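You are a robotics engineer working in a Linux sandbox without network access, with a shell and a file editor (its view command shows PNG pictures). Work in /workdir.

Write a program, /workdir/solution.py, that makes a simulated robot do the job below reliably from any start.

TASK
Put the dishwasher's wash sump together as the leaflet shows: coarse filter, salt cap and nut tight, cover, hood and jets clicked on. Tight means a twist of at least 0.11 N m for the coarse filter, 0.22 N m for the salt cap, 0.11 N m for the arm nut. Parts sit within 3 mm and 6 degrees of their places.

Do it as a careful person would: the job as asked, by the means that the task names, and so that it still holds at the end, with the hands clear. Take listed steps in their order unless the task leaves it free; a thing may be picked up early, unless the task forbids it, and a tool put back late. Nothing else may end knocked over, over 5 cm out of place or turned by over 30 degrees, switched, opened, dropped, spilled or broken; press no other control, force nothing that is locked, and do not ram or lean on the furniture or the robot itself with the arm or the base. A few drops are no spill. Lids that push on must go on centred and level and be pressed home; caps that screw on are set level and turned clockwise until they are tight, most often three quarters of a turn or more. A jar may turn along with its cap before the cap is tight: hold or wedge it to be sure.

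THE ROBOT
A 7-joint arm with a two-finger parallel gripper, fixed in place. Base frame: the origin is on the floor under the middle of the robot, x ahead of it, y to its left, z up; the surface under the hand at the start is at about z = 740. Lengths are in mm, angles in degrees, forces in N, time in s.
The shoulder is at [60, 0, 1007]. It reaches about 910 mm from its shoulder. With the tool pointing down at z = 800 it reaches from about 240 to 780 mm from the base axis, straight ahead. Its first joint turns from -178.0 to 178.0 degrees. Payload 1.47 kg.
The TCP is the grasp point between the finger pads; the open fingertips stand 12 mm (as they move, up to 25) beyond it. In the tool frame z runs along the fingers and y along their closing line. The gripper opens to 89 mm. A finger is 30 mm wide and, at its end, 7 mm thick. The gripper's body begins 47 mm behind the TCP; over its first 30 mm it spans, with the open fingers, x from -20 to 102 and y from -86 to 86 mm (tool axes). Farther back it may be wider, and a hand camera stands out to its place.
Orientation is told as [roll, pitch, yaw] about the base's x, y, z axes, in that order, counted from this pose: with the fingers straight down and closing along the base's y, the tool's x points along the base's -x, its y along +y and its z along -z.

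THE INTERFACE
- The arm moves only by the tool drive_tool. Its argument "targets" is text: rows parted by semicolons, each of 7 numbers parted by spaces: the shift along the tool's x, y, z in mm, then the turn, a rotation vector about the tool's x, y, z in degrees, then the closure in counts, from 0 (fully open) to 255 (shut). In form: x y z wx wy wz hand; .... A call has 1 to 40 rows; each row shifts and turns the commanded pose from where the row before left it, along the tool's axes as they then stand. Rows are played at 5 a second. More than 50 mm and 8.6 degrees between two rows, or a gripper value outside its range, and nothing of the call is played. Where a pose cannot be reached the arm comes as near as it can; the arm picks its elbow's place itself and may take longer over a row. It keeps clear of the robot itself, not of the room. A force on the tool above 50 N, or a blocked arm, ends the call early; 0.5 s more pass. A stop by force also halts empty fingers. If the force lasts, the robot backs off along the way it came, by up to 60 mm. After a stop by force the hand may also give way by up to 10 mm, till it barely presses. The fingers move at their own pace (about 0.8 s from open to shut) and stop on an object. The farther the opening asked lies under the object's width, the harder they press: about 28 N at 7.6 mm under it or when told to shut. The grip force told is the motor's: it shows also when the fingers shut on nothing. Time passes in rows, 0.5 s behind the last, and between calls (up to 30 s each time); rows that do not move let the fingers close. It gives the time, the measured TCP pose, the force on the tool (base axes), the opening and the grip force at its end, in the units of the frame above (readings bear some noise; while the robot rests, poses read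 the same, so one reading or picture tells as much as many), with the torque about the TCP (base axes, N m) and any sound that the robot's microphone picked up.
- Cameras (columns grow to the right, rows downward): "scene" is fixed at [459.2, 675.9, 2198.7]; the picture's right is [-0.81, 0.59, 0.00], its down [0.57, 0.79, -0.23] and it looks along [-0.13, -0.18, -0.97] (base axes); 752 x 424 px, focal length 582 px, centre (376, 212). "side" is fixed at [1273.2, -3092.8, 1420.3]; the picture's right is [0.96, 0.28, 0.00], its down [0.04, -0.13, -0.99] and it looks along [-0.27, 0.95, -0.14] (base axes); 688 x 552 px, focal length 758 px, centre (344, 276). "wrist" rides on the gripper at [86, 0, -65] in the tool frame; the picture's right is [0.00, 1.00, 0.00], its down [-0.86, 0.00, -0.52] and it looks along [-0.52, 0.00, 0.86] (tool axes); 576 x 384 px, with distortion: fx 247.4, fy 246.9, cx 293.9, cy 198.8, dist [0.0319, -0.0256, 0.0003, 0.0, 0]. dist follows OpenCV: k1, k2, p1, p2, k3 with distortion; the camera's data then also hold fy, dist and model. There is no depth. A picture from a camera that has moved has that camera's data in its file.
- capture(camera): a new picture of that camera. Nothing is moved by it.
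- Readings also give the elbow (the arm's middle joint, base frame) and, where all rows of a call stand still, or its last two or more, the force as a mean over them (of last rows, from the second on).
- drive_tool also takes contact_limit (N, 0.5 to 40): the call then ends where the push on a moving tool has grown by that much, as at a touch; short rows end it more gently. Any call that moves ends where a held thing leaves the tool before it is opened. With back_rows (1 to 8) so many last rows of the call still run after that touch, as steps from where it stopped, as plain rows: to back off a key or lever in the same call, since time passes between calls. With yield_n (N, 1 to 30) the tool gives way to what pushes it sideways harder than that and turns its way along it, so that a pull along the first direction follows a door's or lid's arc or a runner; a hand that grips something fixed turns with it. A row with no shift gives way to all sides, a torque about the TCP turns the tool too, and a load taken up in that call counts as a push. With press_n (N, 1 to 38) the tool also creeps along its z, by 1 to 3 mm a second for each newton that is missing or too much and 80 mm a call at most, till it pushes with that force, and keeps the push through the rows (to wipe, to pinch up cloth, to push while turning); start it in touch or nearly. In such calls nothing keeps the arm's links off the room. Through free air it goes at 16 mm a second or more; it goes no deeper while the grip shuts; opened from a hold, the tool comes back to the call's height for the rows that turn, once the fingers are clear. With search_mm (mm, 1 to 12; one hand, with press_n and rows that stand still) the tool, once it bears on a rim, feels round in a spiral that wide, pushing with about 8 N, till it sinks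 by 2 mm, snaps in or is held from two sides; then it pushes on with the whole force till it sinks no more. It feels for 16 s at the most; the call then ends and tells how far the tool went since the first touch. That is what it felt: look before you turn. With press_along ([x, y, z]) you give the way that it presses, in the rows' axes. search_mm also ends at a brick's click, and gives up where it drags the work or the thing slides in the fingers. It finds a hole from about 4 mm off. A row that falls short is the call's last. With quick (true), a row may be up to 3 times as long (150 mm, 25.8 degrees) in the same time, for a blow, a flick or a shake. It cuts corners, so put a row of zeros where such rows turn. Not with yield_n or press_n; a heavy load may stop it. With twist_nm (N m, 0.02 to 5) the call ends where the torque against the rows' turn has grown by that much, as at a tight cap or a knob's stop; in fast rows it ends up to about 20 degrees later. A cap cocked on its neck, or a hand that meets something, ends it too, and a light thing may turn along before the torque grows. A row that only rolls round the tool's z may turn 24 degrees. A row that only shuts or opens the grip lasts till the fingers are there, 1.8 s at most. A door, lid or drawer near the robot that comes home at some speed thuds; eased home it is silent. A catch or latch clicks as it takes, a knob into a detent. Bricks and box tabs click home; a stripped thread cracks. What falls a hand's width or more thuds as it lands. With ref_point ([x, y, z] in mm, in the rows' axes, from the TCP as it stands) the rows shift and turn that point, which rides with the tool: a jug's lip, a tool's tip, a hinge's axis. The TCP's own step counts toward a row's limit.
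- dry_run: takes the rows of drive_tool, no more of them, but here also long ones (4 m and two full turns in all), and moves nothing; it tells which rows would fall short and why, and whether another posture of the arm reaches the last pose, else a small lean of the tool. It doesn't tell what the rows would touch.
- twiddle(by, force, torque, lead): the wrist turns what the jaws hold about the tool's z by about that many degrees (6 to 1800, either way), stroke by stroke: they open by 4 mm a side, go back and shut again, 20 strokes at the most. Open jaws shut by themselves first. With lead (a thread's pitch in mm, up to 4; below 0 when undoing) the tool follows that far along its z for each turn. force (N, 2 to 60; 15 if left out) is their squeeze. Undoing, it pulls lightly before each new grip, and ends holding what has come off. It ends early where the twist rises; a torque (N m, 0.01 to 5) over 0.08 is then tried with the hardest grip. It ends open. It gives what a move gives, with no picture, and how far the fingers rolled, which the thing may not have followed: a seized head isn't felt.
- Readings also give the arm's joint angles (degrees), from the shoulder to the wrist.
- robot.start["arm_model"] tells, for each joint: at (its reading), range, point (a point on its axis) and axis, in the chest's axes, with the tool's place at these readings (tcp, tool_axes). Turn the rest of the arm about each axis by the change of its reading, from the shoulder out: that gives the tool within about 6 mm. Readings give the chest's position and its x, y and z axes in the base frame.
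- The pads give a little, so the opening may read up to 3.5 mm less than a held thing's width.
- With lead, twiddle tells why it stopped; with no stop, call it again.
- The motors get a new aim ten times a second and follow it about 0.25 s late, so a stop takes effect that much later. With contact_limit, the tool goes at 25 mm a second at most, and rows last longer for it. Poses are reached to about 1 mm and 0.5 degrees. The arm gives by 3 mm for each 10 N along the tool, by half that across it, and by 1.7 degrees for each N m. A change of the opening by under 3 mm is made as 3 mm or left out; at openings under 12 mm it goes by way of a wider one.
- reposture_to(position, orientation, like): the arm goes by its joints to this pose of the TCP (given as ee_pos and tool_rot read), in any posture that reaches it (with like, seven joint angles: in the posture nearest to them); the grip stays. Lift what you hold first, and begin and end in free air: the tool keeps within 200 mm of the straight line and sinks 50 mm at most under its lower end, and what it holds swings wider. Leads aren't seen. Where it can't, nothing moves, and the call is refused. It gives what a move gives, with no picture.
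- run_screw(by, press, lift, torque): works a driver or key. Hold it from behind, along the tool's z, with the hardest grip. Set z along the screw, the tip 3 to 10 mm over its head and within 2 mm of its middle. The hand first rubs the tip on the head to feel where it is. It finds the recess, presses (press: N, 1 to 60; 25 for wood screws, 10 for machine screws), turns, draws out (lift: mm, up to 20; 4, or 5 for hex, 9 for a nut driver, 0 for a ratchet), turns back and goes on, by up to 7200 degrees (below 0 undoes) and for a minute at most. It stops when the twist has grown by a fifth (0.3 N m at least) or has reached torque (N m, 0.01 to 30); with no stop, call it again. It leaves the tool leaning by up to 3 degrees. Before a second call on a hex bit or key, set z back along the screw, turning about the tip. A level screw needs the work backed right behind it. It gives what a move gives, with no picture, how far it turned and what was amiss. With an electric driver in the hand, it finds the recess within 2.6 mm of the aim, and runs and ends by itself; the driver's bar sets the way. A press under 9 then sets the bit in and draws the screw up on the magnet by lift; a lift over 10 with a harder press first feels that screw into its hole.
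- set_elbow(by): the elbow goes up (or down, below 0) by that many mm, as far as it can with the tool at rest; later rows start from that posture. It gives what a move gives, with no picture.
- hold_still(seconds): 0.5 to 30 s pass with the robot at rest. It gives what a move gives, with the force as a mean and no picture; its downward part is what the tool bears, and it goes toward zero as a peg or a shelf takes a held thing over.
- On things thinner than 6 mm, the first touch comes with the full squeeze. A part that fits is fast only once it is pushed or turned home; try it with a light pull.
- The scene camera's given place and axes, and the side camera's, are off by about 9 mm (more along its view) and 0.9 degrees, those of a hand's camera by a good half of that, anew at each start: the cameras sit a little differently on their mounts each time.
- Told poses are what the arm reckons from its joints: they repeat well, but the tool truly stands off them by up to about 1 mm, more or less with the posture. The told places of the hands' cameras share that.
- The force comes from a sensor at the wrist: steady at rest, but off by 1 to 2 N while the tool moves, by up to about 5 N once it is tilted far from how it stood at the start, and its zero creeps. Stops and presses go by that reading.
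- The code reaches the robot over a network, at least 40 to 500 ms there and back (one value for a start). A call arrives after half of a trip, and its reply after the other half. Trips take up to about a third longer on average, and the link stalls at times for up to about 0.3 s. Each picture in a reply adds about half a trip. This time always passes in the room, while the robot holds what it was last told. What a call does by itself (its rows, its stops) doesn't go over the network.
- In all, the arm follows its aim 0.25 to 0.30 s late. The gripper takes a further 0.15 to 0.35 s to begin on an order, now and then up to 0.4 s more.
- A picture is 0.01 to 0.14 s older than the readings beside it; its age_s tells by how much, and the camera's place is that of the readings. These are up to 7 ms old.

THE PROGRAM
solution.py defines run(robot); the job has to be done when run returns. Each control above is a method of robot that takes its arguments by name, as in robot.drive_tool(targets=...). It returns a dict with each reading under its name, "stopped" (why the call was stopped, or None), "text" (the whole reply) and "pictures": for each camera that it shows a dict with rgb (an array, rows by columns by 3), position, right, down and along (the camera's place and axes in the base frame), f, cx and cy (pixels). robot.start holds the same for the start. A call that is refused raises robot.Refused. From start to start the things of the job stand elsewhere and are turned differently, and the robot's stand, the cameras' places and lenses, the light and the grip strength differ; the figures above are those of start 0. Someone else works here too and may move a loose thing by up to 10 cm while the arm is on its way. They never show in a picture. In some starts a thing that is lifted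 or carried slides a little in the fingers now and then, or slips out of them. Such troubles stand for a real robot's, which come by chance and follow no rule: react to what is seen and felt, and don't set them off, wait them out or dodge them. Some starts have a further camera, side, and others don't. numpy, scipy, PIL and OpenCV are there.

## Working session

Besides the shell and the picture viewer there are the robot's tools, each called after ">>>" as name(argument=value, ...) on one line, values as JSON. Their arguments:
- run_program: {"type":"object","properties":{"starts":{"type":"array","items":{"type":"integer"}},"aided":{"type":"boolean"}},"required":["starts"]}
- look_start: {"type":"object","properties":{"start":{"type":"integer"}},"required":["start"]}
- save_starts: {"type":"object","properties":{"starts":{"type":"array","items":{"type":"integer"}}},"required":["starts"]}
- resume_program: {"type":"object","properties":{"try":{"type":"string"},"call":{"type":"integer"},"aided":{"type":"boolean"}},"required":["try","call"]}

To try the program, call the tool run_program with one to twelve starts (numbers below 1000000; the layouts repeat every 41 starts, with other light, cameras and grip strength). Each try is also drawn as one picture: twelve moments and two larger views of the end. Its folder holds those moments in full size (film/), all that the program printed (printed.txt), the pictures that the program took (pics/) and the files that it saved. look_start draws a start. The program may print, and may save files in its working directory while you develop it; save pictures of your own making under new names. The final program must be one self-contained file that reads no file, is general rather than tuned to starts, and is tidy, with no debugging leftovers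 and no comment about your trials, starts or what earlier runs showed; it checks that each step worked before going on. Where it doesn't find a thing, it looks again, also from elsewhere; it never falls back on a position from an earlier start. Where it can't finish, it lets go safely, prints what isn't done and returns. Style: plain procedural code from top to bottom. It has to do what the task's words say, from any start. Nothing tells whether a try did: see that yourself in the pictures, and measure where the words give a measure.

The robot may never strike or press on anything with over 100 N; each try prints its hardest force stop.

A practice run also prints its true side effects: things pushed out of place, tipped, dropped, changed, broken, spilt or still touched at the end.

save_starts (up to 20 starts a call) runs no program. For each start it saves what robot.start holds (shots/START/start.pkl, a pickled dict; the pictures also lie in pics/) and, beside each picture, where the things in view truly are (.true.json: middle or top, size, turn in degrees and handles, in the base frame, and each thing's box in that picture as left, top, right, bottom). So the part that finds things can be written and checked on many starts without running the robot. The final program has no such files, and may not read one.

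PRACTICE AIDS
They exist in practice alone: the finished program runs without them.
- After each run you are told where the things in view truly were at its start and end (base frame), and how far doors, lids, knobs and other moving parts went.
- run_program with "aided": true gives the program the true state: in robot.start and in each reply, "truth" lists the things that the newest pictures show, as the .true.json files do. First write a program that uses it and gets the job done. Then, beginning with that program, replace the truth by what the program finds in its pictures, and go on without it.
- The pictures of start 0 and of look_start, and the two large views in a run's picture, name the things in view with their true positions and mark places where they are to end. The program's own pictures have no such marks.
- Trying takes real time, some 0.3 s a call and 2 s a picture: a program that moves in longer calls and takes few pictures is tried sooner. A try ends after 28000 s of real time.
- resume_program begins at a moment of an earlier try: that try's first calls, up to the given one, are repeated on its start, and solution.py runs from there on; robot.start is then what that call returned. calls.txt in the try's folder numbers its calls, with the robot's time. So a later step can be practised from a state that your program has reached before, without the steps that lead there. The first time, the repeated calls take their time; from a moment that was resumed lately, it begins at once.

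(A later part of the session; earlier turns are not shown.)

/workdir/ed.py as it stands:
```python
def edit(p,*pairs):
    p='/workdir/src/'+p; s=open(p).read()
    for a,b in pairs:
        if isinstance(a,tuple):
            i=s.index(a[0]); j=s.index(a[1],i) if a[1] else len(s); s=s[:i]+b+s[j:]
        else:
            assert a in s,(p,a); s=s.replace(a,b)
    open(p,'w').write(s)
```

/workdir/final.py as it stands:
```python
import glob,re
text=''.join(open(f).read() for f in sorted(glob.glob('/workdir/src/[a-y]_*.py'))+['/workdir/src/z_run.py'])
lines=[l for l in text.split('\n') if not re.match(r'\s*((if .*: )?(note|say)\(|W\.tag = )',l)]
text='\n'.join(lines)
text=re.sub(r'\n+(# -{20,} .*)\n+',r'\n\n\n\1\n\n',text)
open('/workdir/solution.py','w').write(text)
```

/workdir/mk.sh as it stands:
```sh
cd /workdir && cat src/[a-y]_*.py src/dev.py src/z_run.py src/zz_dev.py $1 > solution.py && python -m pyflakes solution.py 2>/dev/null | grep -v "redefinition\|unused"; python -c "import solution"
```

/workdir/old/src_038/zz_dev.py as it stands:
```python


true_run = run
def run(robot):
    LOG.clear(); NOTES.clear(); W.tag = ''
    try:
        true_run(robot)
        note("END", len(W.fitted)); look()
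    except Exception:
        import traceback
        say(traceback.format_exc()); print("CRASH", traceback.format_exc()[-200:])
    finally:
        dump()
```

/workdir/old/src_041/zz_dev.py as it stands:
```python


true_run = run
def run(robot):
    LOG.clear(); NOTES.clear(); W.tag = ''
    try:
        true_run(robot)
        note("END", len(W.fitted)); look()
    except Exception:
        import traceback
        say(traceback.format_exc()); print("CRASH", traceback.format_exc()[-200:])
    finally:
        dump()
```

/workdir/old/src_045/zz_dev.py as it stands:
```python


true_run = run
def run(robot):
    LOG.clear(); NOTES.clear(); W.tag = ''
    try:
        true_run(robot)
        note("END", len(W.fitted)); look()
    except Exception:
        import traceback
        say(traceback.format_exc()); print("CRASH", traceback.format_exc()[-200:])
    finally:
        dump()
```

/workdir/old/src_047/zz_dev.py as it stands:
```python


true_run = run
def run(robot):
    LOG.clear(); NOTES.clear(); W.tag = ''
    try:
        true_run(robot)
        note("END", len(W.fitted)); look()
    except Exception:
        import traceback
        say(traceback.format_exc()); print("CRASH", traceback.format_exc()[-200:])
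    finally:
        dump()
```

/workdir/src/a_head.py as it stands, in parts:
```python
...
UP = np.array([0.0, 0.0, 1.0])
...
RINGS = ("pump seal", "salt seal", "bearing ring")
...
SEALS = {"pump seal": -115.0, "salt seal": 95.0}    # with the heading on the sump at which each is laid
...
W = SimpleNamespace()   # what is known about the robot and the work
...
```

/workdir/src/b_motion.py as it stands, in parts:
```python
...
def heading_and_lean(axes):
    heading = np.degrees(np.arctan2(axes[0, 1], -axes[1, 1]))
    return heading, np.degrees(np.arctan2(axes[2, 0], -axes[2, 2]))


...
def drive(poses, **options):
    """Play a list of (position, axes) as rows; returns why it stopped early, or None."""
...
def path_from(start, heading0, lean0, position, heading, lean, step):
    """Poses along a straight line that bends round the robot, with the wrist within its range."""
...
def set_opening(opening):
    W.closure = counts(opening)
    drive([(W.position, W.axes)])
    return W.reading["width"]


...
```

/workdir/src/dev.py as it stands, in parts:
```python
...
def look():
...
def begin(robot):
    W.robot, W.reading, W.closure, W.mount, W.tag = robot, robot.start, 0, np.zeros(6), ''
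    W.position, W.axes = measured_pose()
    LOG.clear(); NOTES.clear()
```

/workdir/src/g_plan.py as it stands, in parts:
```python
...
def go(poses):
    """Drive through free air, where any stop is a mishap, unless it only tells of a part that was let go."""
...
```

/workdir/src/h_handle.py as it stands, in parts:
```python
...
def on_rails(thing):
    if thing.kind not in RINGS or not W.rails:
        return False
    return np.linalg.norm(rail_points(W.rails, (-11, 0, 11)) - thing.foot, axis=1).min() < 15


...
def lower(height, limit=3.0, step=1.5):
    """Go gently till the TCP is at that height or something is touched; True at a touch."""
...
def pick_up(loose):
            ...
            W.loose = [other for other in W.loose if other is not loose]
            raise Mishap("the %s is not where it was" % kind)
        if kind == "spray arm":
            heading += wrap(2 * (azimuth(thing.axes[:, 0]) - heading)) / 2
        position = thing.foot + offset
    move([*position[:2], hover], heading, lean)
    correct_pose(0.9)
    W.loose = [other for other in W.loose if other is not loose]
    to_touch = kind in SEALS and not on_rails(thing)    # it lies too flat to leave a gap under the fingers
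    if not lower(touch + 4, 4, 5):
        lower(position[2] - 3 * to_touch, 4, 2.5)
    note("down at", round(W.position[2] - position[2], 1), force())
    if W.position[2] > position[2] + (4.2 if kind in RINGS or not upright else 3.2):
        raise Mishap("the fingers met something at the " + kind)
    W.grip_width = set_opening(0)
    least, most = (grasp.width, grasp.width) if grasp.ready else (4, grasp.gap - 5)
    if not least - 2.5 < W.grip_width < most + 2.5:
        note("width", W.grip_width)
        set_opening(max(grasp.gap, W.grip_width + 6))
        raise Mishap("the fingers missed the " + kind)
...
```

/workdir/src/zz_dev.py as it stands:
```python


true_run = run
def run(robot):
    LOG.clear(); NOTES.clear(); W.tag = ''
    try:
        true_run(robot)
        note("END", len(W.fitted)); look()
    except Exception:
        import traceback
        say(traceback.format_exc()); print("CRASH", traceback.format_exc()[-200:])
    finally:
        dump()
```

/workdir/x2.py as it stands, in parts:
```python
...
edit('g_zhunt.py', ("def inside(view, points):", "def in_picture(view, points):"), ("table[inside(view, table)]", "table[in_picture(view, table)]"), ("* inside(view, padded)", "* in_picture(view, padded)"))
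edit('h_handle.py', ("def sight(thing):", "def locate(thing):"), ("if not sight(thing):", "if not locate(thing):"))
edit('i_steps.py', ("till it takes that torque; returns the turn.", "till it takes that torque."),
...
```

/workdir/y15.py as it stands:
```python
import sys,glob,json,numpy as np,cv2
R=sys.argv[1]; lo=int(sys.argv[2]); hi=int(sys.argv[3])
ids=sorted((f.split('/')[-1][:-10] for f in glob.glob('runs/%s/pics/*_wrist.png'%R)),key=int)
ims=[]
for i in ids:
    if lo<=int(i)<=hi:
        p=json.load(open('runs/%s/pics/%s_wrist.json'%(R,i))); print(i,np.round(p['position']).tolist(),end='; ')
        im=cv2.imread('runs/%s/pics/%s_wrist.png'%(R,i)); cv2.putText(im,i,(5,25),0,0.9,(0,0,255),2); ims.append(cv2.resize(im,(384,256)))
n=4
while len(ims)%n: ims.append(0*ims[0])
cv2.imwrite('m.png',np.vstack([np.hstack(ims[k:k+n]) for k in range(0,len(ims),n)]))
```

```bash
cd /workdir; python - <<'E'
from ed import edit
edit('h_handle.py',("""    to_touch = kind in SEALS and not on_rails(thing)    # it lies too flat to leave a gap under the fingers
    if not lower(touch + 4, 4, 5):
        lower(position[2] - 3 * to_touch, 4, 2.5)
""","""    to_touch = kind in RINGS and upright and not on_rails(thing)    # too flat to leave a gap under the fingers
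    if not lower(touch + 4, 4, 5):
        lower(position[2] - 4.5 * to_touch, 4, 2.5)
"""))
E
python y15.py 048_start139 195 262
```

```text
196 [651.0, -140.0, 895.0]; 199 [662.0, 71.0, 894.0]; 201 [643.0, 42.0, 890.0]; 210 [377.0, -105.0, 909.0]; 219 [376.0, -105.0, 896.0]; 227 [453.0, 173.0, 891.0]; 237 [367.0, -41.0, 912.0]; 249 [366.0, -40.0, 898.0]; 251 [552.0, -166.0, 931.0]; 
```

View /workdir/m.png

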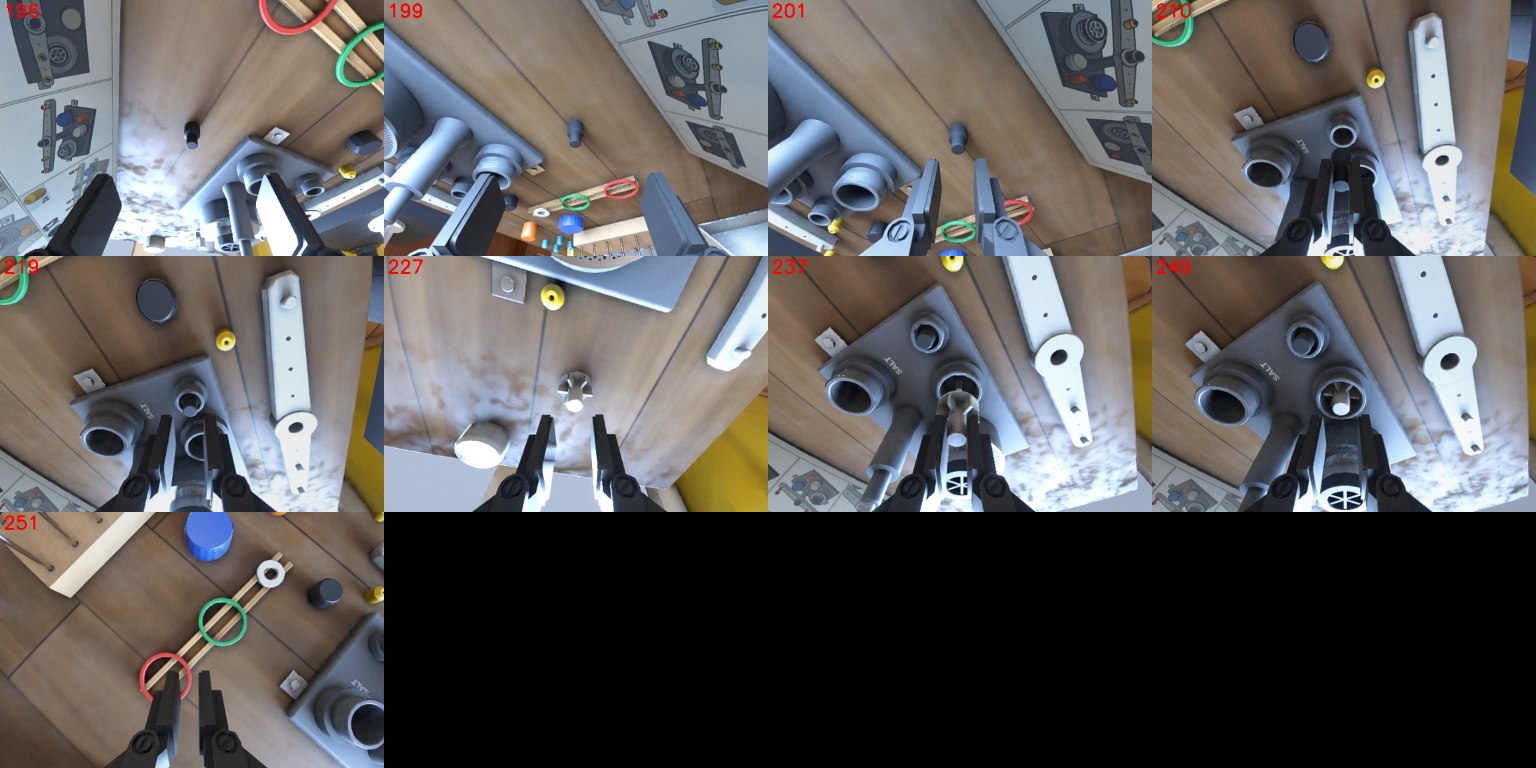

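```bash
cd /workdir; python final.py; python lint.py; python -c "import solution"; cp solution.py old/final_055.py; rm -rf old/src_055; cp -r src old/src_055; grep -n "note(\|say(\|miss(" solution.py; diff old/final_047.py solution.py
```

```text
unused globals ['run']
long []
1327c1327
<         normal, inset = thing.axes[:, 2], 6.0
---
>         normal, inset = thing.axes[:, 2], 13.0
1502a1503
>     to_touch = kind in RINGS and upright and not on_rails(thing)    # too flat to leave a gap under the fingers
1504c1505
<         lower(position[2], 4, 2.5)
---
>         lower(position[2] - 4.5 * to_touch, 4, 2.5)
```

>>> run_program(starts=[141,142,143,144,145,146,147,148,149,150])

```text
start 141: the program ran to its end; ended at 1104 s after 647 calls; force stops 0; side effects: none; picture: runs/055_start141/film.png
truly, at the start (base frame, mm): fine filter middle [313.0, 675.0, 763.0], turned -7.0 degrees; filter plate middle [248.0, 526.0, 749.0], turned 143.0 degrees; pump impeller middle [235.0, 703.0, 757.0], turned 153.0 degrees; pump seal middle [674.0, 327.0, 751.0], turned -45.0 degrees; check valve middle [686.0, 232.0, 756.0], turned 50.0 degrees; salt seal middle [614.0, 267.0, 751.0], turned -45.0 degrees; bearing ring middle [561.0, 214.0, 751.0], turned -45.0 degrees; spray arm middle [313.0, 311.0, 752.0], turned -43.0 degrees; coarse filter middle [394.0, 618.0, 764.0], turned -174.0 degrees; pump cover middle [161.0, 602.0, 753.0], turned -131.0 degrees; valve hood middle [526.0, 268.0, 754.0], turned 90.0 degrees; salt cap middle [471.0, 541.0, 750.0], turned 128.0 degrees; arm nut middle [598.0, 146.0, 749.0], turned 24.0 degrees; spray jet middle [537.0, 489.0, 748.0], turned 119.0 degrees; spray jet middle [519.0, 167.0, 748.0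], turned 68.0 degrees; spray jet middle [368.0, 352.0, 748.0], turned -26.0 degrees
truly, at the end (base frame, mm): fine filter middle [381.0, 472.0, 775.0], turned 79.0 degrees; filter plate middle [381.0, 472.0, 788.0], turned 133.0 degrees; pump impeller middle [407.0, 383.0, 769.0], turned 121.0 degrees; pump seal middle [407.0, 383.0, 764.0], turned -51.0 degrees; spray arm middle [456.0, 445.0, 840.0], turned -44.0 degrees; coarse filter middle [381.0, 472.0, 786.0], turned -166.0 degrees; pump cover middle [407.0, 383.0, 779.0], turned -171.0 degrees; valve hood middle [445.0, 340.0, 775.0], turned 124.0 degrees; salt cap middle [500.0, 407.0, 780.0], turned 77.0 degrees; arm nut middle [455.0, 445.0, 856.0], turned 71.0 degrees; spray jet middle [547.0, 356.0, 852.0], turned 119.0 degrees; spray jet middle [404.0, 496.0, 852.0], turned -86.0 degrees; spray jet middle [364.0, 535.0, 852.0], turned -120.0 degrees; ring rest middle [615.0, 269.0, 744.0], turned -45.0 degrees
The coarse filter is tight: 0.19 N m after 354 degrees.
The salt cap is tight: 0.43 N m after 725 degrees.
The arm nut is tight: 0.21 N m after 2156 degrees.
The sump is put together.

start 142: the program ran to its end; ended at 1167 s after 611 calls; force stops 0; side effects: none; picture: runs/055_start142/film.png
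truly, at the start (base frame, mm): fine filter middle [216.0, 695.0, 763.0], turned -76.0 degrees; filter plate middle [42.0, 517.0, 749.0], turned 179.0 degrees; pump impeller middle [171.0, 774.0, 757.0], turned -161.0 degrees; pump seal middle [553.0, 362.0, 751.0], turned -49.0 degrees; check valve middle [359.0, 269.0, 756.0], turned -12.0 degrees; salt seal middle [489.0, 306.0, 751.0], turned -49.0 degrees; bearing ring middle [433.0, 256.0, 751.0], turned -49.0 degrees; spray arm middle [182.0, 331.0, 752.0], turned -45.0 degrees; coarse filter middle [130.0, 632.0, 764.0], turned 48.0 degrees; pump cover middle [394.0, 502.0, 753.0], turned 103.0 degrees; valve hood middle [347.0, 190.0, 754.0], turned 128.0 degrees; salt cap middle [395.0, 319.0, 750.0], turned -65.0 degrees; arm nut middle [395.0, 150.0, 749.0], turned 107.0 degrees; spray jet middle [199.0, 248.0, 748.0], turned 128.0 degrees; spray jet middle [378.0, 67.0, 748.0], turned 44.0 degrees; spray jet middle [433.0, 108.0, 748.0], turned -56.0 degrees
truly, at the end (base frame, mm): fine filter middle [240.0, 471.0, 775.0], turned 12.0 degrees; filter plate middle [240.0, 472.0, 788.0], turned 157.0 degrees; pump impeller middle [266.0, 383.0, 769.0], turned -168.0 degrees; pump seal middle [266.0, 383.0, 764.0], turned -67.0 degrees; salt seal middle [358.0, 407.0, 768.0], turned -52.0 degrees; spray arm middle [314.0, 445.0, 840.0], turned -44.0 degrees; coarse filter middle [240.0, 472.0, 786.0], turned 45.0 degrees; pump cover middle [266.0, 383.0, 779.0], turned 87.0 degrees; valve hood middle [303.0, 340.0, 775.0], turned 172.0 degrees; salt cap middle [359.0, 407.0, 780.0], turned -38.0 degrees; arm nut middle [314.0, 445.0, 856.0], turned -170.0 degrees; spray jet middle [262.0, 495.0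, 852.0], turned -70.0 degrees; spray jet middle [222.0, 534.0, 852.0], turned 97.0 degrees; spray jet middle [406.0, 356.0, 852.0], turned -56.0 degrees; ring rest middle [493.0, 309.0, 744.0], turned -48.0 degrees; sump leaflet middle [479.0, 665.0, 873.0], turned -43.0 degrees
The coarse filter is tight: 0.19 N m after 354 degrees.
The salt cap is tight: 0.40 N m after 726 degrees.
The arm nut is tight: 0.19 N m after 2158 degrees.
The sump is put together.

start 143: the program ran to its end; ended at 1253 s after 761 calls; force stops 0; side effects: none; picture: runs/055_start143/film.png
truly, at the start (base frame, mm): fine filter middle [562.0, 258.0, 763.0], turned -170.0 degrees; filter plate middle [315.0, 222.0, 749.0], turned -74.0 degrees; pump impeller middle [534.0, 183.0, 757.0], turned 137.0 degrees; pump seal middle [508.0, -329.0, 751.0], turned -98.0 degrees; check valve middle [388.0, -201.0, 756.0], turned -139.0 degrees; salt seal middle [424.0, -316.0, 751.0], turned -98.0 degrees; bearing ring middle [350.0, -306.0, 751.0], turned -98.0 degrees; spray arm middle [292.0, -6.0, 752.0], turned -91.0 degrees; coarse filter middle [541.0, 112.0, 764.0], turned -85.0 degrees; pump cover middle [433.0, 141.0, 753.0], turned -179.0 degrees; valve hood middle [576.0, -74.0, 754.0], turned 175.0 degrees; salt cap middle [475.0, -198.0, 750.0], turned -78.0 degrees; arm nut middle [328.0, -223.0, 749.0], turned -19.0 degrees; spray jet middle [343.0, -156.0, 748.0], turned 97.0 degrees; spray jet middle [346.0, 52.0, 748.0], turned 179.0 degrees; spray jet middle [284.0, -303.0, 748.0], turned 123.0 degrees
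truly, at the end (base frame, mm): fine filter middle [453.0, 14.0, 775.0], turned -63.0 degrees; filter plate middle [454.0, 15.0, 788.0], turned -110.0 degrees; pump seal middle [409.0, -67.0, 764.0], turned -102.0 degrees; spray arm middle [487.0, -57.0, 840.0], turned -90.0 degrees; coarse filter middle [453.0, 14.0, 786.0], turned -81.0 degrees; pump cover middle [409.0, -67.0, 779.0], turned 95.0 degrees; valve hood middle [405.0, -124.0, 775.0], turned 170.0 degrees; salt cap middle [491.0, -116.0, 780.0], turned -37.0 degrees; arm nut middle [487.0, -57.0, 856.0], turned 57.0 degrees; spray jet middle [488.0, -185.0, 852.0], turned -154.0 degrees; spray jet middle [486.0, 71.0, 852.0], turned -169.0 degrees; spray jet middle [487.0, 15.0, 852.0], turned -13.0 degrees; sump leaflet middle [736.0, -79.0, 873.0], turned -97.0 degrees; ring rest middle [430.0, -316.0, 744.0], turned -98.0 degrees
The coarse filter is tight: 0.20 N m after 352 degrees.
Trying again: the valve hood slipped out of the fingers.
The salt cap is tight: 0.61 N m after 725 degrees.
The arm nut is tight: 0.19 N m after 2155 degrees.
Trying again: the fingers missed the spray jet.
The sump is put together.

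start 144: the program ran to its end; ended at 1063 s after 619 calls; force stops 0; side effects: none; picture: runs/055_start144/film.png
truly, at the start (base frame, mm): fine filter middle [173.0, 531.0, 763.0], turned 65.0 degrees; filter plate middle [49.0, 484.0, 749.0], turned 92.0 degrees; pump seal middle [579.0, 298.0, 751.0], turned -49.0 degrees; check valve middle [487.0, 32.0, 756.0], turned -28.0 degrees; salt seal middle [515.0, 242.0, 751.0], turned -49.0 degrees; bearing ring middle [458.0, 193.0, 751.0], turned -49.0 degrees; spray arm middle [243.0, 287.0, 752.0], turned -41.0 degrees; coarse filter middle [345.0, 551.0, 764.0], turned 161.0 degrees; pump cover middle [331.0, 743.0, 753.0], turned 14.0 degrees; valve hood middle [486.0, 118.0, 754.0], turned 144.0 degrees; salt cap middle [538.0, 362.0, 750.0], turned -147.0 degrees; arm nut middle [407.0, 95.0, 749.0], turned -79.0 degrees; spray jet middle [347.0, 126.0, 748.0], turned 102.0 degrees; spray jet middle [425.0, 144.0, 748.0], turned -143.0 degrees; spray jet middle [376.0, 154.0, 748.0], turned 43.0 degrees; ring rest middle [519.0, 245.0, 744.0], turned -49.0 degrees
truly, at the end (base frame, mm): fine filter middle [310.0, 401.0, 775.0], turned 147.0 degrees; filter plate middle [310.0, 400.0, 788.0], turned 31.0 degrees; pump seal middle [336.0, 312.0, 764.0], turned -48.0 degrees; spray arm middle [385.0, 375.0, 840.0], turned -44.0 degrees; coarse filter middle [310.0, 401.0, 786.0], turned 171.0 degrees; pump cover middle [337.0, 313.0, 779.0], turned -111.0 degrees; valve hood middle [374.0, 269.0, 775.0], turned -167.0 degrees; salt cap middle [429.0, 336.0, 780.0], turned -120.0 degrees; arm nut middle [385.0, 375.0, 856.0], turned -2.0 degrees; spray jet middle [333.0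, 424.0, 852.0], turned -70.0 degrees; spray jet middle [293.0, 463.0, 852.0], turned -85.0 degrees; spray jet middle [478.0, 286.0, 852.0], turned 104.0 degrees; ring rest middle [519.0, 245.0, 744.0], turned -49.0 degrees; sump leaflet middle [552.0, 568.0, 873.0], turned -46.0 degrees
The coarse filter is tight: 0.19 N m after 353 degrees.
The salt cap is tight: 0.37 N m after 730 degrees.
The arm nut is tight: 0.19 N m after 2153 degrees.
The sump is put together.

start 145: the program ran to its end; ended at 996 s after 627 calls; force stops 0; side effects: none; picture: runs/055_start145/film.png
truly, at the start (base frame, mm): fine filter middle [326.0, 785.0, 763.0], turned 120.0 degrees; filter plate middle [72.0, 553.0, 749.0], turned -38.0 degrees; pump impeller middle [134.0, 666.0, 757.0], turned -37.0 degrees; pump seal middle [568.0, 363.0, 751.0], turned -45.0 degrees; check valve middle [431.0, 336.0, 756.0], turned -128.0 degrees; salt seal middle [508.0, 303.0, 751.0], turned -45.0 degrees; bearing ring middle [455.0, 250.0, 751.0], turned -45.0 degrees; spray arm middle [241.0, 354.0, 752.0], turned -40.0 degrees; coarse filter middle [211.0, 577.0, 764.0], turned 60.0 degrees; pump cover middle [282.0, 646.0, 753.0], turned -93.0 degrees; valve hood middle [591.0, 281.0, 754.0], turned 83.0 degrees; salt cap middle [482.0, 474.0, 750.0], turned 16.0 degrees; arm nut middle [414.0, 151.0, 749.0], turned 129.0 degrees; spray jet middle [403.0, 252.0, 748.0], turned 133.0 degrees; spray jet middle [369.0, 235.0, 748.0], turned 83.0 degrees; spray jet middle [512.0, 213.0, 748.0], turned -30.0 degrees
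truly, at the end (base frame, mm): filter plate middle [275.0, 508.0, 788.0], turned -57.0 degrees; pump impeller middle [302.0, 418.0, 769.0], turned -75.0 degrees; spray arm middle [349.0, 481.0, 840.0], turned -45.0 degrees; coarse filter middle [275.0, 507.0, 786.0], turned 68.0 degrees; pump cover middle [301.0, 419.0, 779.0], turned -133.0 degrees; valve hood middle [339.0, 375.0, 775.0], turned -110.0 degrees; salt cap middle [394.0, 442.0, 780.0], turned 21.0 degrees; arm nut middle [349.0, 481.0, 856.0], turned 31.0 degrees; spray jet middle [298.0, 531.0, 852.0], turned -39.0 degrees; spray jet middle [440.0, 390.0, 852.0], turned 42.0 degrees; spray jet middle [259.0, 571.0, 852.0], turned 159.0 degrees; ring rest middle [510.0, 306.0, 744.0], turned -44.0 degrees; sump leaflet middle [559.0, 633.0, 873.0], turned -40.0 degrees; prong tip middle [506.0, 127.0, 749.0], turned -45.0 degrees
The coarse filter is tight: 0.18 N m after 351 degrees.
The salt cap is tight: 0.40 N m after 725 degrees.
The arm nut is tight: 0.18 N m after 2150 degrees.
The sump is put together.

start 146: the program ran to its end; ended at 1102 s after 705 calls; force stops 0; side effects: none; picture: runs/055_start146/film.png
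truly, at the start (base frame, mm): fine filter middle [284.0, 608.0, 763.0], turned 8.0 degrees; filter plate middle [11.0, 495.0, 749.0], turned -158.0 degrees; pump impeller middle [81.0, 622.0, 757.0], turned -101.0 degrees; pump seal middle [531.0, 345.0, 751.0], turned -47.0 degrees; check valve middle [399.0, 530.0, 756.0], turned -1.0 degrees; salt seal middle [469.0, 287.0, 751.0], turned -47.0 degrees; spray arm middle [160.0, 322.0, 752.0], turned -47.0 degrees; coarse filter middle [149.0, 543.0, 764.0], turned -153.0 degrees; pump cover middle [181.0, 706.0, 753.0], turned -107.0 degrees; valve hood middle [418.0, 448.0, 754.0], turned -74.0 degrees; salt cap middle [485.0, 406.0, 750.0], turned -52.0 degrees; spray jet middle [386.0, 165.0, 748.0], turned -69.0 degrees; spray jet middle [370.0, 265.0, 748.0], turned 85.0 degrees; spray jet middle [301.0, 217.0, 748.0], turned 55.0 degrees
truly, at the end (base frame, mm): fine filter middle [239.0, 472.0, 775.0], turned 112.0 degrees; filter plate middle [240.0, 472.0, 788.0], turned 176.0 degrees; pump seal middle [266.0, 383.0, 764.0], turned -53.0 degrees; spray arm middle [314.0, 445.0, 840.0], turned -44.0 degrees; coarse filter middle [240.0, 472.0, 786.0], turned -152.0 degrees; pump cover middle [266.0, 383.0, 779.0], turned -147.0 degrees; valve hood middle [303.0, 340.0, 775.0], turned -170.0 degrees; salt cap middle [359.0, 407.0, 780.0], turned -35.0 degrees; arm nut middle [314.0, 445.0, 856.0], turned 134.0 degrees; spray jet middle [262.0, 495.0, 852.0], turned 131.0 degrees; spray jet middle [407.0, 357.0, 852.0], turned 72.0 degrees; spray jet middle [221.0, 533.0, 852.0], turned 78.0 degrees; ring rest middle [471.0, 289.0, 744.0], turned -47.0 degrees; sump leaflet middle [464.0, 670.0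, 873.0], turned -47.0 degrees
The coarse filter is tight: 0.20 N m after 353 degrees.
Trying again: the salt seal does not lie on its seat.
The salt cap is tight: 0.57 N m after 724 degrees.
The arm nut is tight: 0.19 N m after 2153 degrees.
The sump is put together.

start 147: the program ran to its end; ended at 1273 s after 683 calls; force stops 0; side effects: none; picture: runs/055_start147/film.png
truly, at the start (base frame, mm): fine filter middle [564.0, 405.0, 763.0], turned 137.0 degrees; filter plate middle [345.0, 487.0, 749.0], turned -5.0 degrees; pump impeller middle [690.0, 503.0, 757.0], turned 31.0 degrees; pump seal middle [561.0, 6.0, 751.0], turned -105.0 degrees; check valve middle [297.0, 198.0, 756.0], turned 174.0 degrees; salt seal middle [479.0, 28.0, 751.0], turned -105.0 degrees; bearing ring middle [407.0, 48.0, 751.0], turned -105.0 degrees; spray arm middle [345.0, 270.0, 752.0], turned -90.0 degrees; coarse filter middle [570.0, 491.0, 764.0], turned 125.0 degrees; pump cover middle [468.0, 416.0, 753.0], turned -29.0 degrees; valve hood middle [462.0, -88.0, 754.0], turned 24.0 degrees; salt cap middle [630.0, 215.0, 750.0], turned -66.0 degrees; arm nut middle [712.0, -112.0, 749.0], turned 172.0 degrees; spray jet middle [324.0, -66.0, 748.0], turned 87.0 degrees; spray jet middle [629.0, -107.0, 748.0], turned -19.0 degrees; spray jet middle [644.0, 96.0, 748.0], turned 33.0 degrees
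truly, at the end (base frame, mm): fine filter middle [503.0, 264.0, 775.0], turned -126.0 degrees; filter plate middle [502.0, 264.0, 788.0], turned -26.0 degrees; spray arm middle [537.0, 193.0, 840.0], turned -90.0 degrees; coarse filter middle [503.0, 264.0, 786.0], turned 87.0 degrees; pump cover middle [459.0, 183.0, 779.0], turned 144.0 degrees; valve hood middle [455.0, 126.0, 775.0], turned 75.0 degrees; salt cap middle [541.0, 134.0, 780.0], turned -178.0 degrees; arm nut middle [537.0, 193.0, 856.0], turned -111.0 degrees; spray jet middle [538.0, 321.0, 852.0], turned 132.0 degrees; spray jet middle [536.0, 65.0, 852.0], turned -18.0 degrees; spray jet middle [537.0, 265.0, 852.0], turned -146.0 degrees; ring rest middle [485.0, 27.0, 744.0], turned -105.0 degrees; sump leaflet middle [799.0, 214.0, 873.0], turned -89.0 degrees
The coarse filter is tight: 0.19 N m after 353 degrees.
Trying again: the pump cover is not where it was.
The salt cap is tight: 0.37 N m after 730 degrees.
Trying again: the spray arm slipped out of the fingers.
The arm nut is tight: 0.19 N m after 2153 degrees.
The sump is put together.

start 148: the program ran to its end; ended at 988 s after 613 calls; force stops 0; side effects: none; picture: runs/055_start148/film.png
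truly, at the start (base frame, mm): fine filter middle [616.0, 309.0, 763.0], turned 178.0 degrees; filter plate middle [356.0, 370.0, 749.0], turned -19.0 degrees; pump impeller middle [627.0, 229.0, 757.0], turned 158.0 degrees; pump seal middle [608.0, -136.0, 751.0], turned -88.0 degrees; check valve middle [477.0, -48.0, 756.0], turned 176.0 degrees; salt seal middle [523.0, -139.0, 751.0], turned -88.0 degrees; bearing ring middle [448.0, -142.0, 751.0], turned -88.0 degrees; spray arm middle [378.0, 103.0, 752.0], turned -85.0 degrees; coarse filter middle [524.0, 319.0, 764.0], turned -171.0 degrees; pump cover middle [633.0, 116.0, 753.0], turned -104.0 degrees; valve hood middle [605.0, -75.0, 754.0], turned -174.0 degrees; salt cap middle [642.0, 14.0, 750.0], turned -150.0 degrees; arm nut middle [528.0, -205.0, 749.0], turned -91.0 degrees; spray jet middle [587.0, -199.0, 748.0], turned 98.0 degrees; spray jet middle [422.0, -212.0, 748.0], turned -130.0 degrees; spray jet middle [317.0, 100.0, 748.0], turned -11.0 degrees
truly, at the end (base frame, mm): filter plate middle [503.0, 164.0, 788.0], turned -45.0 degrees; pump seal middle [459.0, 83.0, 764.0], turned -113.0 degrees; spray arm middle [537.0, 93.0, 840.0], turned -86.0 degrees; coarse filter middle [503.0, 164.0, 786.0], turned -167.0 degrees; pump cover middle [459.0, 83.0, 779.0], turned -132.0 degrees; valve hood middle [455.0, 26.0, 775.0], turned -137.0 degrees; salt cap middle [541.0, 34.0, 780.0], turned -84.0 degrees; arm nut middle [537.0, 93.0, 856.0], turned -20.0 degrees; spray jet middle [531.0, 165.0, 852.0], turned -56.0 degrees; spray jet middle [546.0, -35.0, 852.0], turned -117.0 degrees; spray jet middle [527.0, 221.0, 852.0], turned -7.0 degrees; ring rest middle [528.0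, -138.0, 744.0], turned -88.0 degrees; sump leaflet middle [804.0, 73.0, 873.0], turned -91.0 degrees
Trying again: the fine filter is not where it was.
The coarse filter is tight: 0.19 N m after 352 degrees.
The salt cap is tight: 0.44 N m after 728 degrees.
The arm nut is tight: 0.18 N m after 2154 degrees.
The sump is put together.

start 149: the program ran to its end; ended at 1071 s after 658 calls; force stops 0; side effects: none; picture: runs/055_start149/film.png
truly, at the start (base frame, mm): fine filter middle [324.0, 331.0, 763.0], turned -8.0 degrees; filter plate middle [349.0, 220.0, 749.0], turned -90.0 degrees; pump impeller middle [566.0, 235.0, 757.0], turned 91.0 degrees; pump seal middle [500.0, -284.0, 751.0], turned -95.0 degrees; check valve middle [250.0, -74.0, 756.0], turned -36.0 degrees; salt seal middle [415.0, -276.0, 751.0], turned -95.0 degrees; bearing ring middle [341.0, -269.0, 751.0], turned -95.0 degrees; spray arm middle [303.0, 3.0, 752.0], turned -89.0 degrees; coarse filter middle [564.0, 154.0, 764.0], turned 25.0 degrees; pump cover middle [455.0, 231.0, 753.0], turned 169.0 degrees; valve hood middle [599.0, -221.0, 754.0], turned -30.0 degrees; salt cap middle [578.0, -82.0, 750.0], turned -90.0 degrees; arm nut middle [545.0, -167.0, 749.0], turned -101.0 degrees; spray jet middle [363.0, -211.0, 748.0], turned -99.0 degrees; spray jet middle [457.0, -139.0, 748.0], turned -153.0 degrees; spray jet middle [275.0, -309.0, 748.0], turned 137.0 degrees
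truly, at the end (base frame, mm): fine filter middle [452.0, 64.0, 775.0], turned 176.0 degrees; filter plate middle [453.0, 64.0, 788.0], turned -123.0 degrees; pump seal middle [409.0, -17.0, 764.0], turned -32.0 degrees; spray arm middle [487.0, -7.0, 840.0], turned -89.0 degrees; coarse filter middle [453.0, 64.0, 786.0], turned 23.0 degrees; pump cover middle [409.0, -17.0, 779.0], turned 114.0 degrees; valve hood middle [405.0, -74.0, 775.0], turned 5.0 degrees; salt cap middle [491.0, -66.0, 780.0], turned -94.0 degrees; arm nut middle [487.0, -7.0, 856.0], turned 93.0 degrees; spray jet middle [487.0, 65.0, 852.0], turned 95.0 degrees; spray jet middle [488.0, -135.0, 852.0], turned -52.0 degrees; spray jet middle [486.0, 121.0, 852.0], turned -159.0 degrees; sump leaflet middle [744.0, 42.0, 873.0], turned -85.0 degrees; ring rest middle [420.0, -277.0, 744.0], turned -95.0 degrees
The coarse filter is tight: 0.20 N m after 355 degrees.
The salt cap is tight: 0.56 N m after 731 degrees.
The arm nut is tight: 0.21 N m after 2154 degrees.
The sump is put together.

start 150: the program ran to its end; ended at 1163 s after 614 calls; force stops 0; side effects: none; picture: runs/055_start150/film.png
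truly, at the start (base frame, mm): fine filter middle [207.0, 668.0, 763.0], turned -52.0 degrees; filter plate middle [86.0, 512.0, 749.0], turned -36.0 degrees; pump impeller middle [290.0, 717.0, 757.0], turned -17.0 degrees; pump seal middle [663.0, 361.0, 751.0], turned -50.0 degrees; check valve middle [438.0, 105.0, 756.0], turned -124.0 degrees; salt seal middle [599.0, 306.0, 751.0], turned -50.0 degrees; bearing ring middle [541.0, 258.0, 751.0], turned -50.0 degrees; spray arm middle [227.0, 298.0, 752.0], turned 139.0 degrees; coarse filter middle [240.0, 772.0, 764.0], turned 36.0 degrees; pump cover middle [163.0, 605.0, 753.0], turned -23.0 degrees; valve hood middle [534.0, 387.0, 754.0], turned -103.0 degrees; salt cap middle [315.0, 629.0, 750.0], turned -68.0 degrees; arm nut middle [478.0, 168.0, 749.0], turned -114.0 degrees; spray jet middle [620.0, 408.0, 748.0], turned 16.0 degrees; spray jet middle [695.0, 437.0, 748.0], turned -90.0 degrees; spray jet middle [286.0, 331.0, 748.0], turned 58.0 degrees
truly, at the end (base frame, mm): fine filter middle [310.0, 471.0, 775.0], turned 41.0 degrees; filter plate middle [311.0, 471.0, 788.0], turned -63.0 degrees; pump impeller middle [336.0, 383.0, 769.0], turned -40.0 degrees; pump seal middle [337.0, 384.0, 764.0], turned -52.0 degrees; check valve middle [373.0, 340.0, 768.0], turned 55.0 degrees; spray arm middle [385.0, 445.0, 840.0], turned -44.0 degrees; coarse filter middle [310.0, 472.0, 786.0], turned 16.0 degrees; pump cover middle [337.0, 383.0, 779.0], turned -74.0 degrees; valve hood middle [374.0, 340.0, 775.0], turned -77.0 degrees; salt cap middle [429.0, 407.0, 780.0], turned -75.0 degrees; arm nut middle [385.0, 445.0, 856.0], turned 147.0 degrees; spray jet middle [333.0, 495.0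, 852.0], turned -163.0 degrees; spray jet middle [478.0, 357.0, 852.0], turned -47.0 degrees; spray jet middle [292.0, 533.0, 852.0], turned 107.0 degrees; ring rest middle [602.0, 309.0, 744.0], turned -50.0 degrees; sump leaflet middle [540.0, 673.0, 873.0], turned -48.0 degrees
The coarse filter is tight: 0.19 N m after 353 degrees.
The salt cap is tight: 0.35 N m after 732 degrees.
The arm nut is tight: 0.19 N m after 2152 degrees.
The sump is put together.
```

```bash
cd /workdir; python y15.py 055_start146 330 480 | tr ';' '\n' | wc -l; python y15.py 055_start146 330 480
```

```text
27
339 [349.0, 444.0, 931.0]; 345 [350.0, 444.0, 916.0]; 352 [439.0, 377.0, 902.0]; 362 [438.0, 376.0, 885.0]; 365 [379.0, 323.0, 901.0]; 374 [379.0, 323.0, 902.0]; 376 [444.0, 406.0, 901.0]; 384 [443.0, 407.0, 902.0]; 392 [377.0, 180.0, 1040.0]; 394 [544.0, 347.0, 1037.0]; 397 [368.0, 523.0, 1038.0]; 400 [165.0, 675.0, 1040.0]; 402 [23.0, 532.0, 1040.0]; 406 [200.0, 356.0, 1040.0]; 409 [325.0, 424.0, 1038.0]; 411 [344.0, 288.0, 923.0]; 413 [477.0, 398.0, 922.0]; 418 [306.0, 523.0, 923.0]; 421 [328.0, 415.0, 949.0]; 441 [178.0, 451.0, 881.0]; 443 [244.0, 611.0, 880.0]; 446 [84.0, 676.0, 881.0]; 450 [103.0, 592.0, 932.0]; 460 [349.0, 444.0, 931.0]; 469 [348.0, 445.0, 916.0]; 476 [438.0, 377.0, 902.0]; 478 [561.0, 368.0, 888.0]; 
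```

```bash
cd /workdir; cat > y17.py <<'E'
import sys,cv2,numpy as np
ims=[]
for a in sys.argv[1:]:
    R,I=a.split(':')
    for i in I.split(','):
        im=cv2.resize(cv2.imread('runs/%s/pics/%s_wrist.png'%(R,i))[70:300,170:420],None,fx=1.5,fy=1.5,interpolation=cv2.INTER_CUBIC); cv2.putText(im,i,(5,25),0,0.8,(0,255,255),2); ims.append(im)
n=4
while len(ims)%n: ims.append(0*ims[0])
cv2.imwrite('m.png',np.vstack([np.hstack(ims[k:k+n]) for k in range(0,len(ims),n)]))
E
python y17.py 055_start146:339,345,352,362,365,384,411,413,421,441,469,476
```

```text
(no output)
```

View /workdir/m.png

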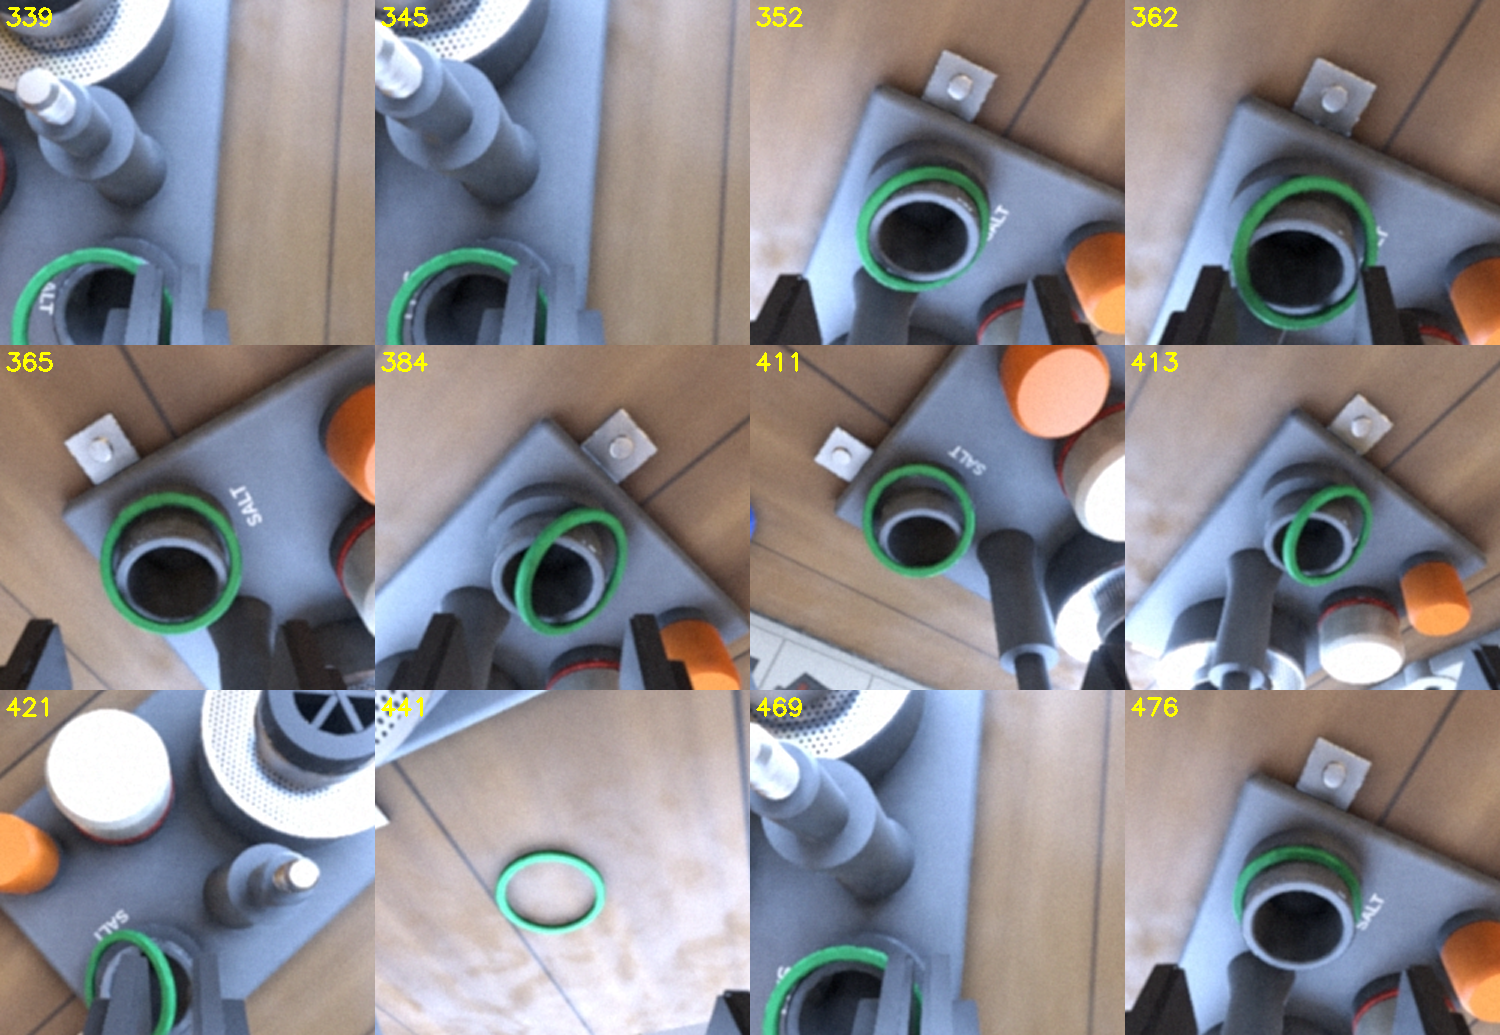

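```bash
cd /workdir; ls runs/055_start148/pics | grep wrist.png | sort -n | tail -n 8 | tr '\n' ' '; ls runs/055_start148/film; tail -n 32 runs/055_start148/calls.txt | tr '\n' ';'; python - <<'E'
import glob,cv2,numpy as np
fs=sorted(glob.glob('runs/055_start148/pics/*_wrist.png'),key=lambda f:int(f.split('/')[-1][:-10]))
ims=[cv2.imread(f) for f in (fs[-5],fs[-3],fs[-1])]+[cv2.resize(cv2.imread('runs/055_start148/film.png')[600:1000,660:1260],(576,384))]
cv2.imwrite('m.png',np.vstack([np.hstack(ims[:2]),np.hstack(ims[2:])]))
E
```

```text
506_wrist.png 564_wrist.png 568_wrist.png 576_wrist.png 600_wrist.png 610_wrist.png 630_wrist.png 639_wrist.png 00_0s.png
01_43s.png
02_66s.png
03_131s.png
04_187s.png
05_234s.png
06_334s.png
07_416s.png
08_579s.png
09_797s.png
10_885s.png
11_988s.png
580 944.2 s drive_tool;581 946.5 s drive_tool;582 948.0 s drive_tool;583 949.4 s drive_tool;584 950.5 s drive_tool;585 952.6 s drive_tool;586 952.8 s capture;587 954.1 s drive_tool;588 956.8 s drive_tool;589 957.8 s drive_tool;590 958.9 s drive_tool;591 961.6 s drive_tool;592 962.6 s drive_tool;593 963.7 s drive_tool;594 964.8 s drive_tool;595 965.9 s drive_tool;596 966.9 s drive_tool;597 968.0 s drive_tool;598 969.1 s drive_tool;599 970.1 s drive_tool;600 971.2 s drive_tool;601 972.3 s drive_tool;602 973.4 s drive_tool;603 974.4 s drive_tool;604 976.1 s drive_tool;605 977.4 s drive_tool;606 979.5 s drive_tool;607 980.8 s drive_tool;608 981.9 s drive_tool;609 982.9 s drive_tool;610 986.6 s drive_tool;611 987.7 s reposture_to;
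```

View /workdir/m.png

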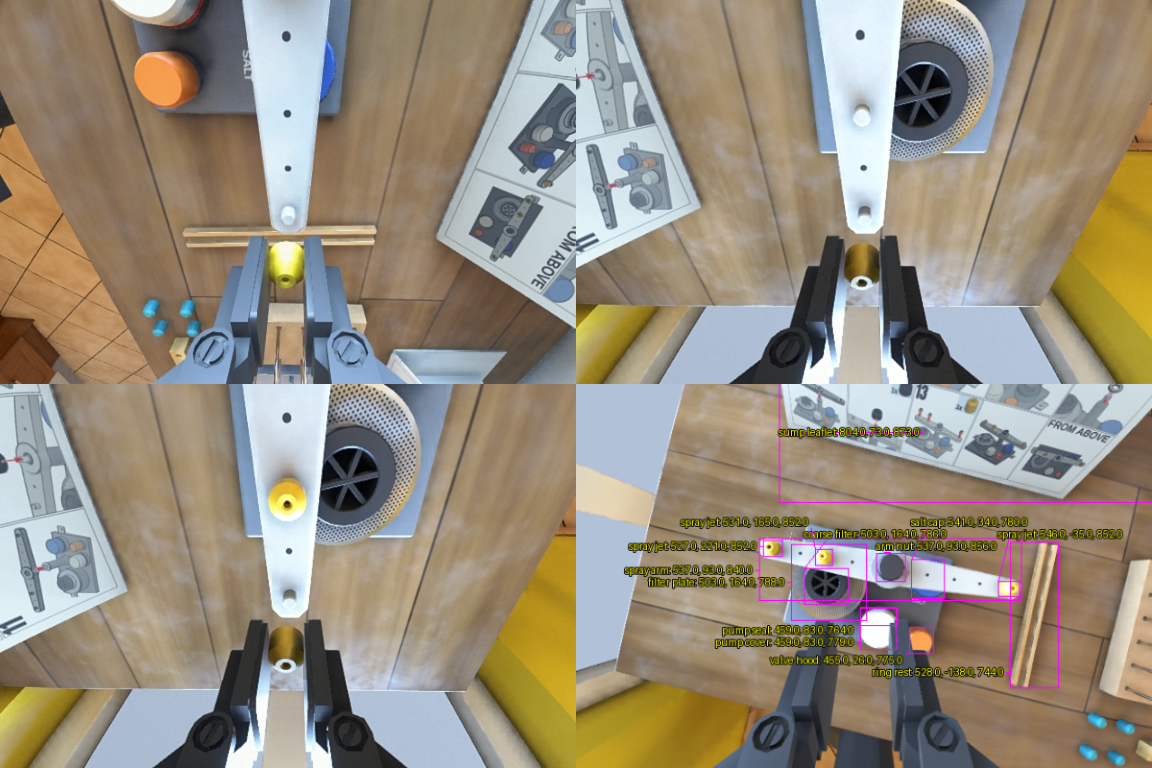

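```bash
cd /workdir; cat > e46.py <<'E'
def run(robot):
    begin(robot); W.heard=''; W.held=None; W.closure=255
    def rep(t):
        look(); J=[t_['centre'] for t_ in W.truth if t_['name']=='spray jet']; A=[t_['yaw'] for t_ in W.truth if t_['name']=='spray arm']
        print(t, W.reading['ee_pos'], W.reading['width'], W.reading['wrist_force'], max(J,key=lambda c:c[1]) if J else '', A)
    rep('start'); W.grip_width=W.reading['width']
    set_opening(W.grip_width+8); rep('open')
    drive(5*[(W.position,W.axes)]); rep('wait')
    go(path_from(W.position, *heading_and_lean(W.axes), W.position + 34 * UP, *heading_and_lean(W.axes), 12)); rep('up')
    drive(10*[(W.position,W.axes)]); rep('wait')
E
sh mk.sh e46.py
```

```text
(no output)
```

>>> resume_program(try="055_start148", call=604, aided=true)

```text
start 148: the program ran to its end; ended at 979 s after 9 calls; force stops 1, the hardest at 50 N; side effects: none; picture: runs/056_start148/film.png
truly, at the start (base frame, mm): fine filter middle [616.0, 309.0, 763.0], turned 178.0 degrees; filter plate middle [356.0, 370.0, 749.0], turned -19.0 degrees; pump impeller middle [627.0, 229.0, 757.0], turned 158.0 degrees; pump seal middle [608.0, -136.0, 751.0], turned -88.0 degrees; check valve middle [477.0, -48.0, 756.0], turned 176.0 degrees; salt seal middle [523.0, -139.0, 751.0], turned -88.0 degrees; bearing ring middle [448.0, -142.0, 751.0], turned -88.0 degrees; spray arm middle [378.0, 103.0, 752.0], turned -85.0 degrees; coarse filter middle [524.0, 319.0, 764.0], turned -171.0 degrees; pump cover middle [633.0, 116.0, 753.0], turned -104.0 degrees; valve hood middle [605.0, -75.0, 754.0], turned -174.0 degrees; salt cap middle [642.0, 14.0, 750.0], turned -150.0 degrees; arm nut middle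 [528.0, -205.0, 749.0], turned -91.0 degrees; spray jet middle [587.0, -199.0, 748.0], turned 98.0 degrees; spray jet middle [422.0, -212.0, 748.0], turned -130.0 degrees; spray jet middle [317.0, 100.0, 748.0], turned -11.0 degrees
truly, at the end (base frame, mm): filter plate middle [503.0, 164.0, 788.0], turned -45.0 degrees; pump seal middle [459.0, 83.0, 764.0], turned -111.0 degrees; spray arm middle [378.0, 103.0, 752.0], turned -85.0 degrees; coarse filter middle [503.0, 164.0, 786.0], turned -165.0 degrees; pump cover middle [459.0, 83.0, 779.0], turned -129.0 degrees; valve hood middle [455.0, 26.0, 775.0], turned -138.0 degrees; salt cap middle [501.0, 82.0, 778.0], turned -49.0 degrees; spray jet middle [697.0, 158.0, 748.0], turned -116.0 degrees; spray jet middle [537.0, 354.0, 748.0], turned -14.0 degrees; sump leaflet middle [804.0, 73.0, 873.0], turned -91.0 degrees; ring rest middle [530.0, -138.0, 744.0], turned -88.0 degrees
start [537.5, 221.5, 864.3] 15.8 [0.5, 0.2, -0.6] [537.0, 221.0, 844.0] [-85.0]
open [537.4, 222.3, 864.3] 24.1 [0.3, 0.3, -0.6] [537.0, 354.0, 748.0] [-85.0]
wait [537.4, 222.3, 864.3] 24.1 [0.3, 0.2, -0.5] [537.0, 354.0, 748.0] [-85.0]
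up [536.8, 221.9, 898.1] 24.1 [0.6, 0.4, -0.5] [537.0, 354.0, 748.0] [-85.0]
wait [536.8, 221.9, 897.8] 24.1 [0.3, 0.3, -0.6] [537.0, 354.0, 748.0] [-85.0]
```

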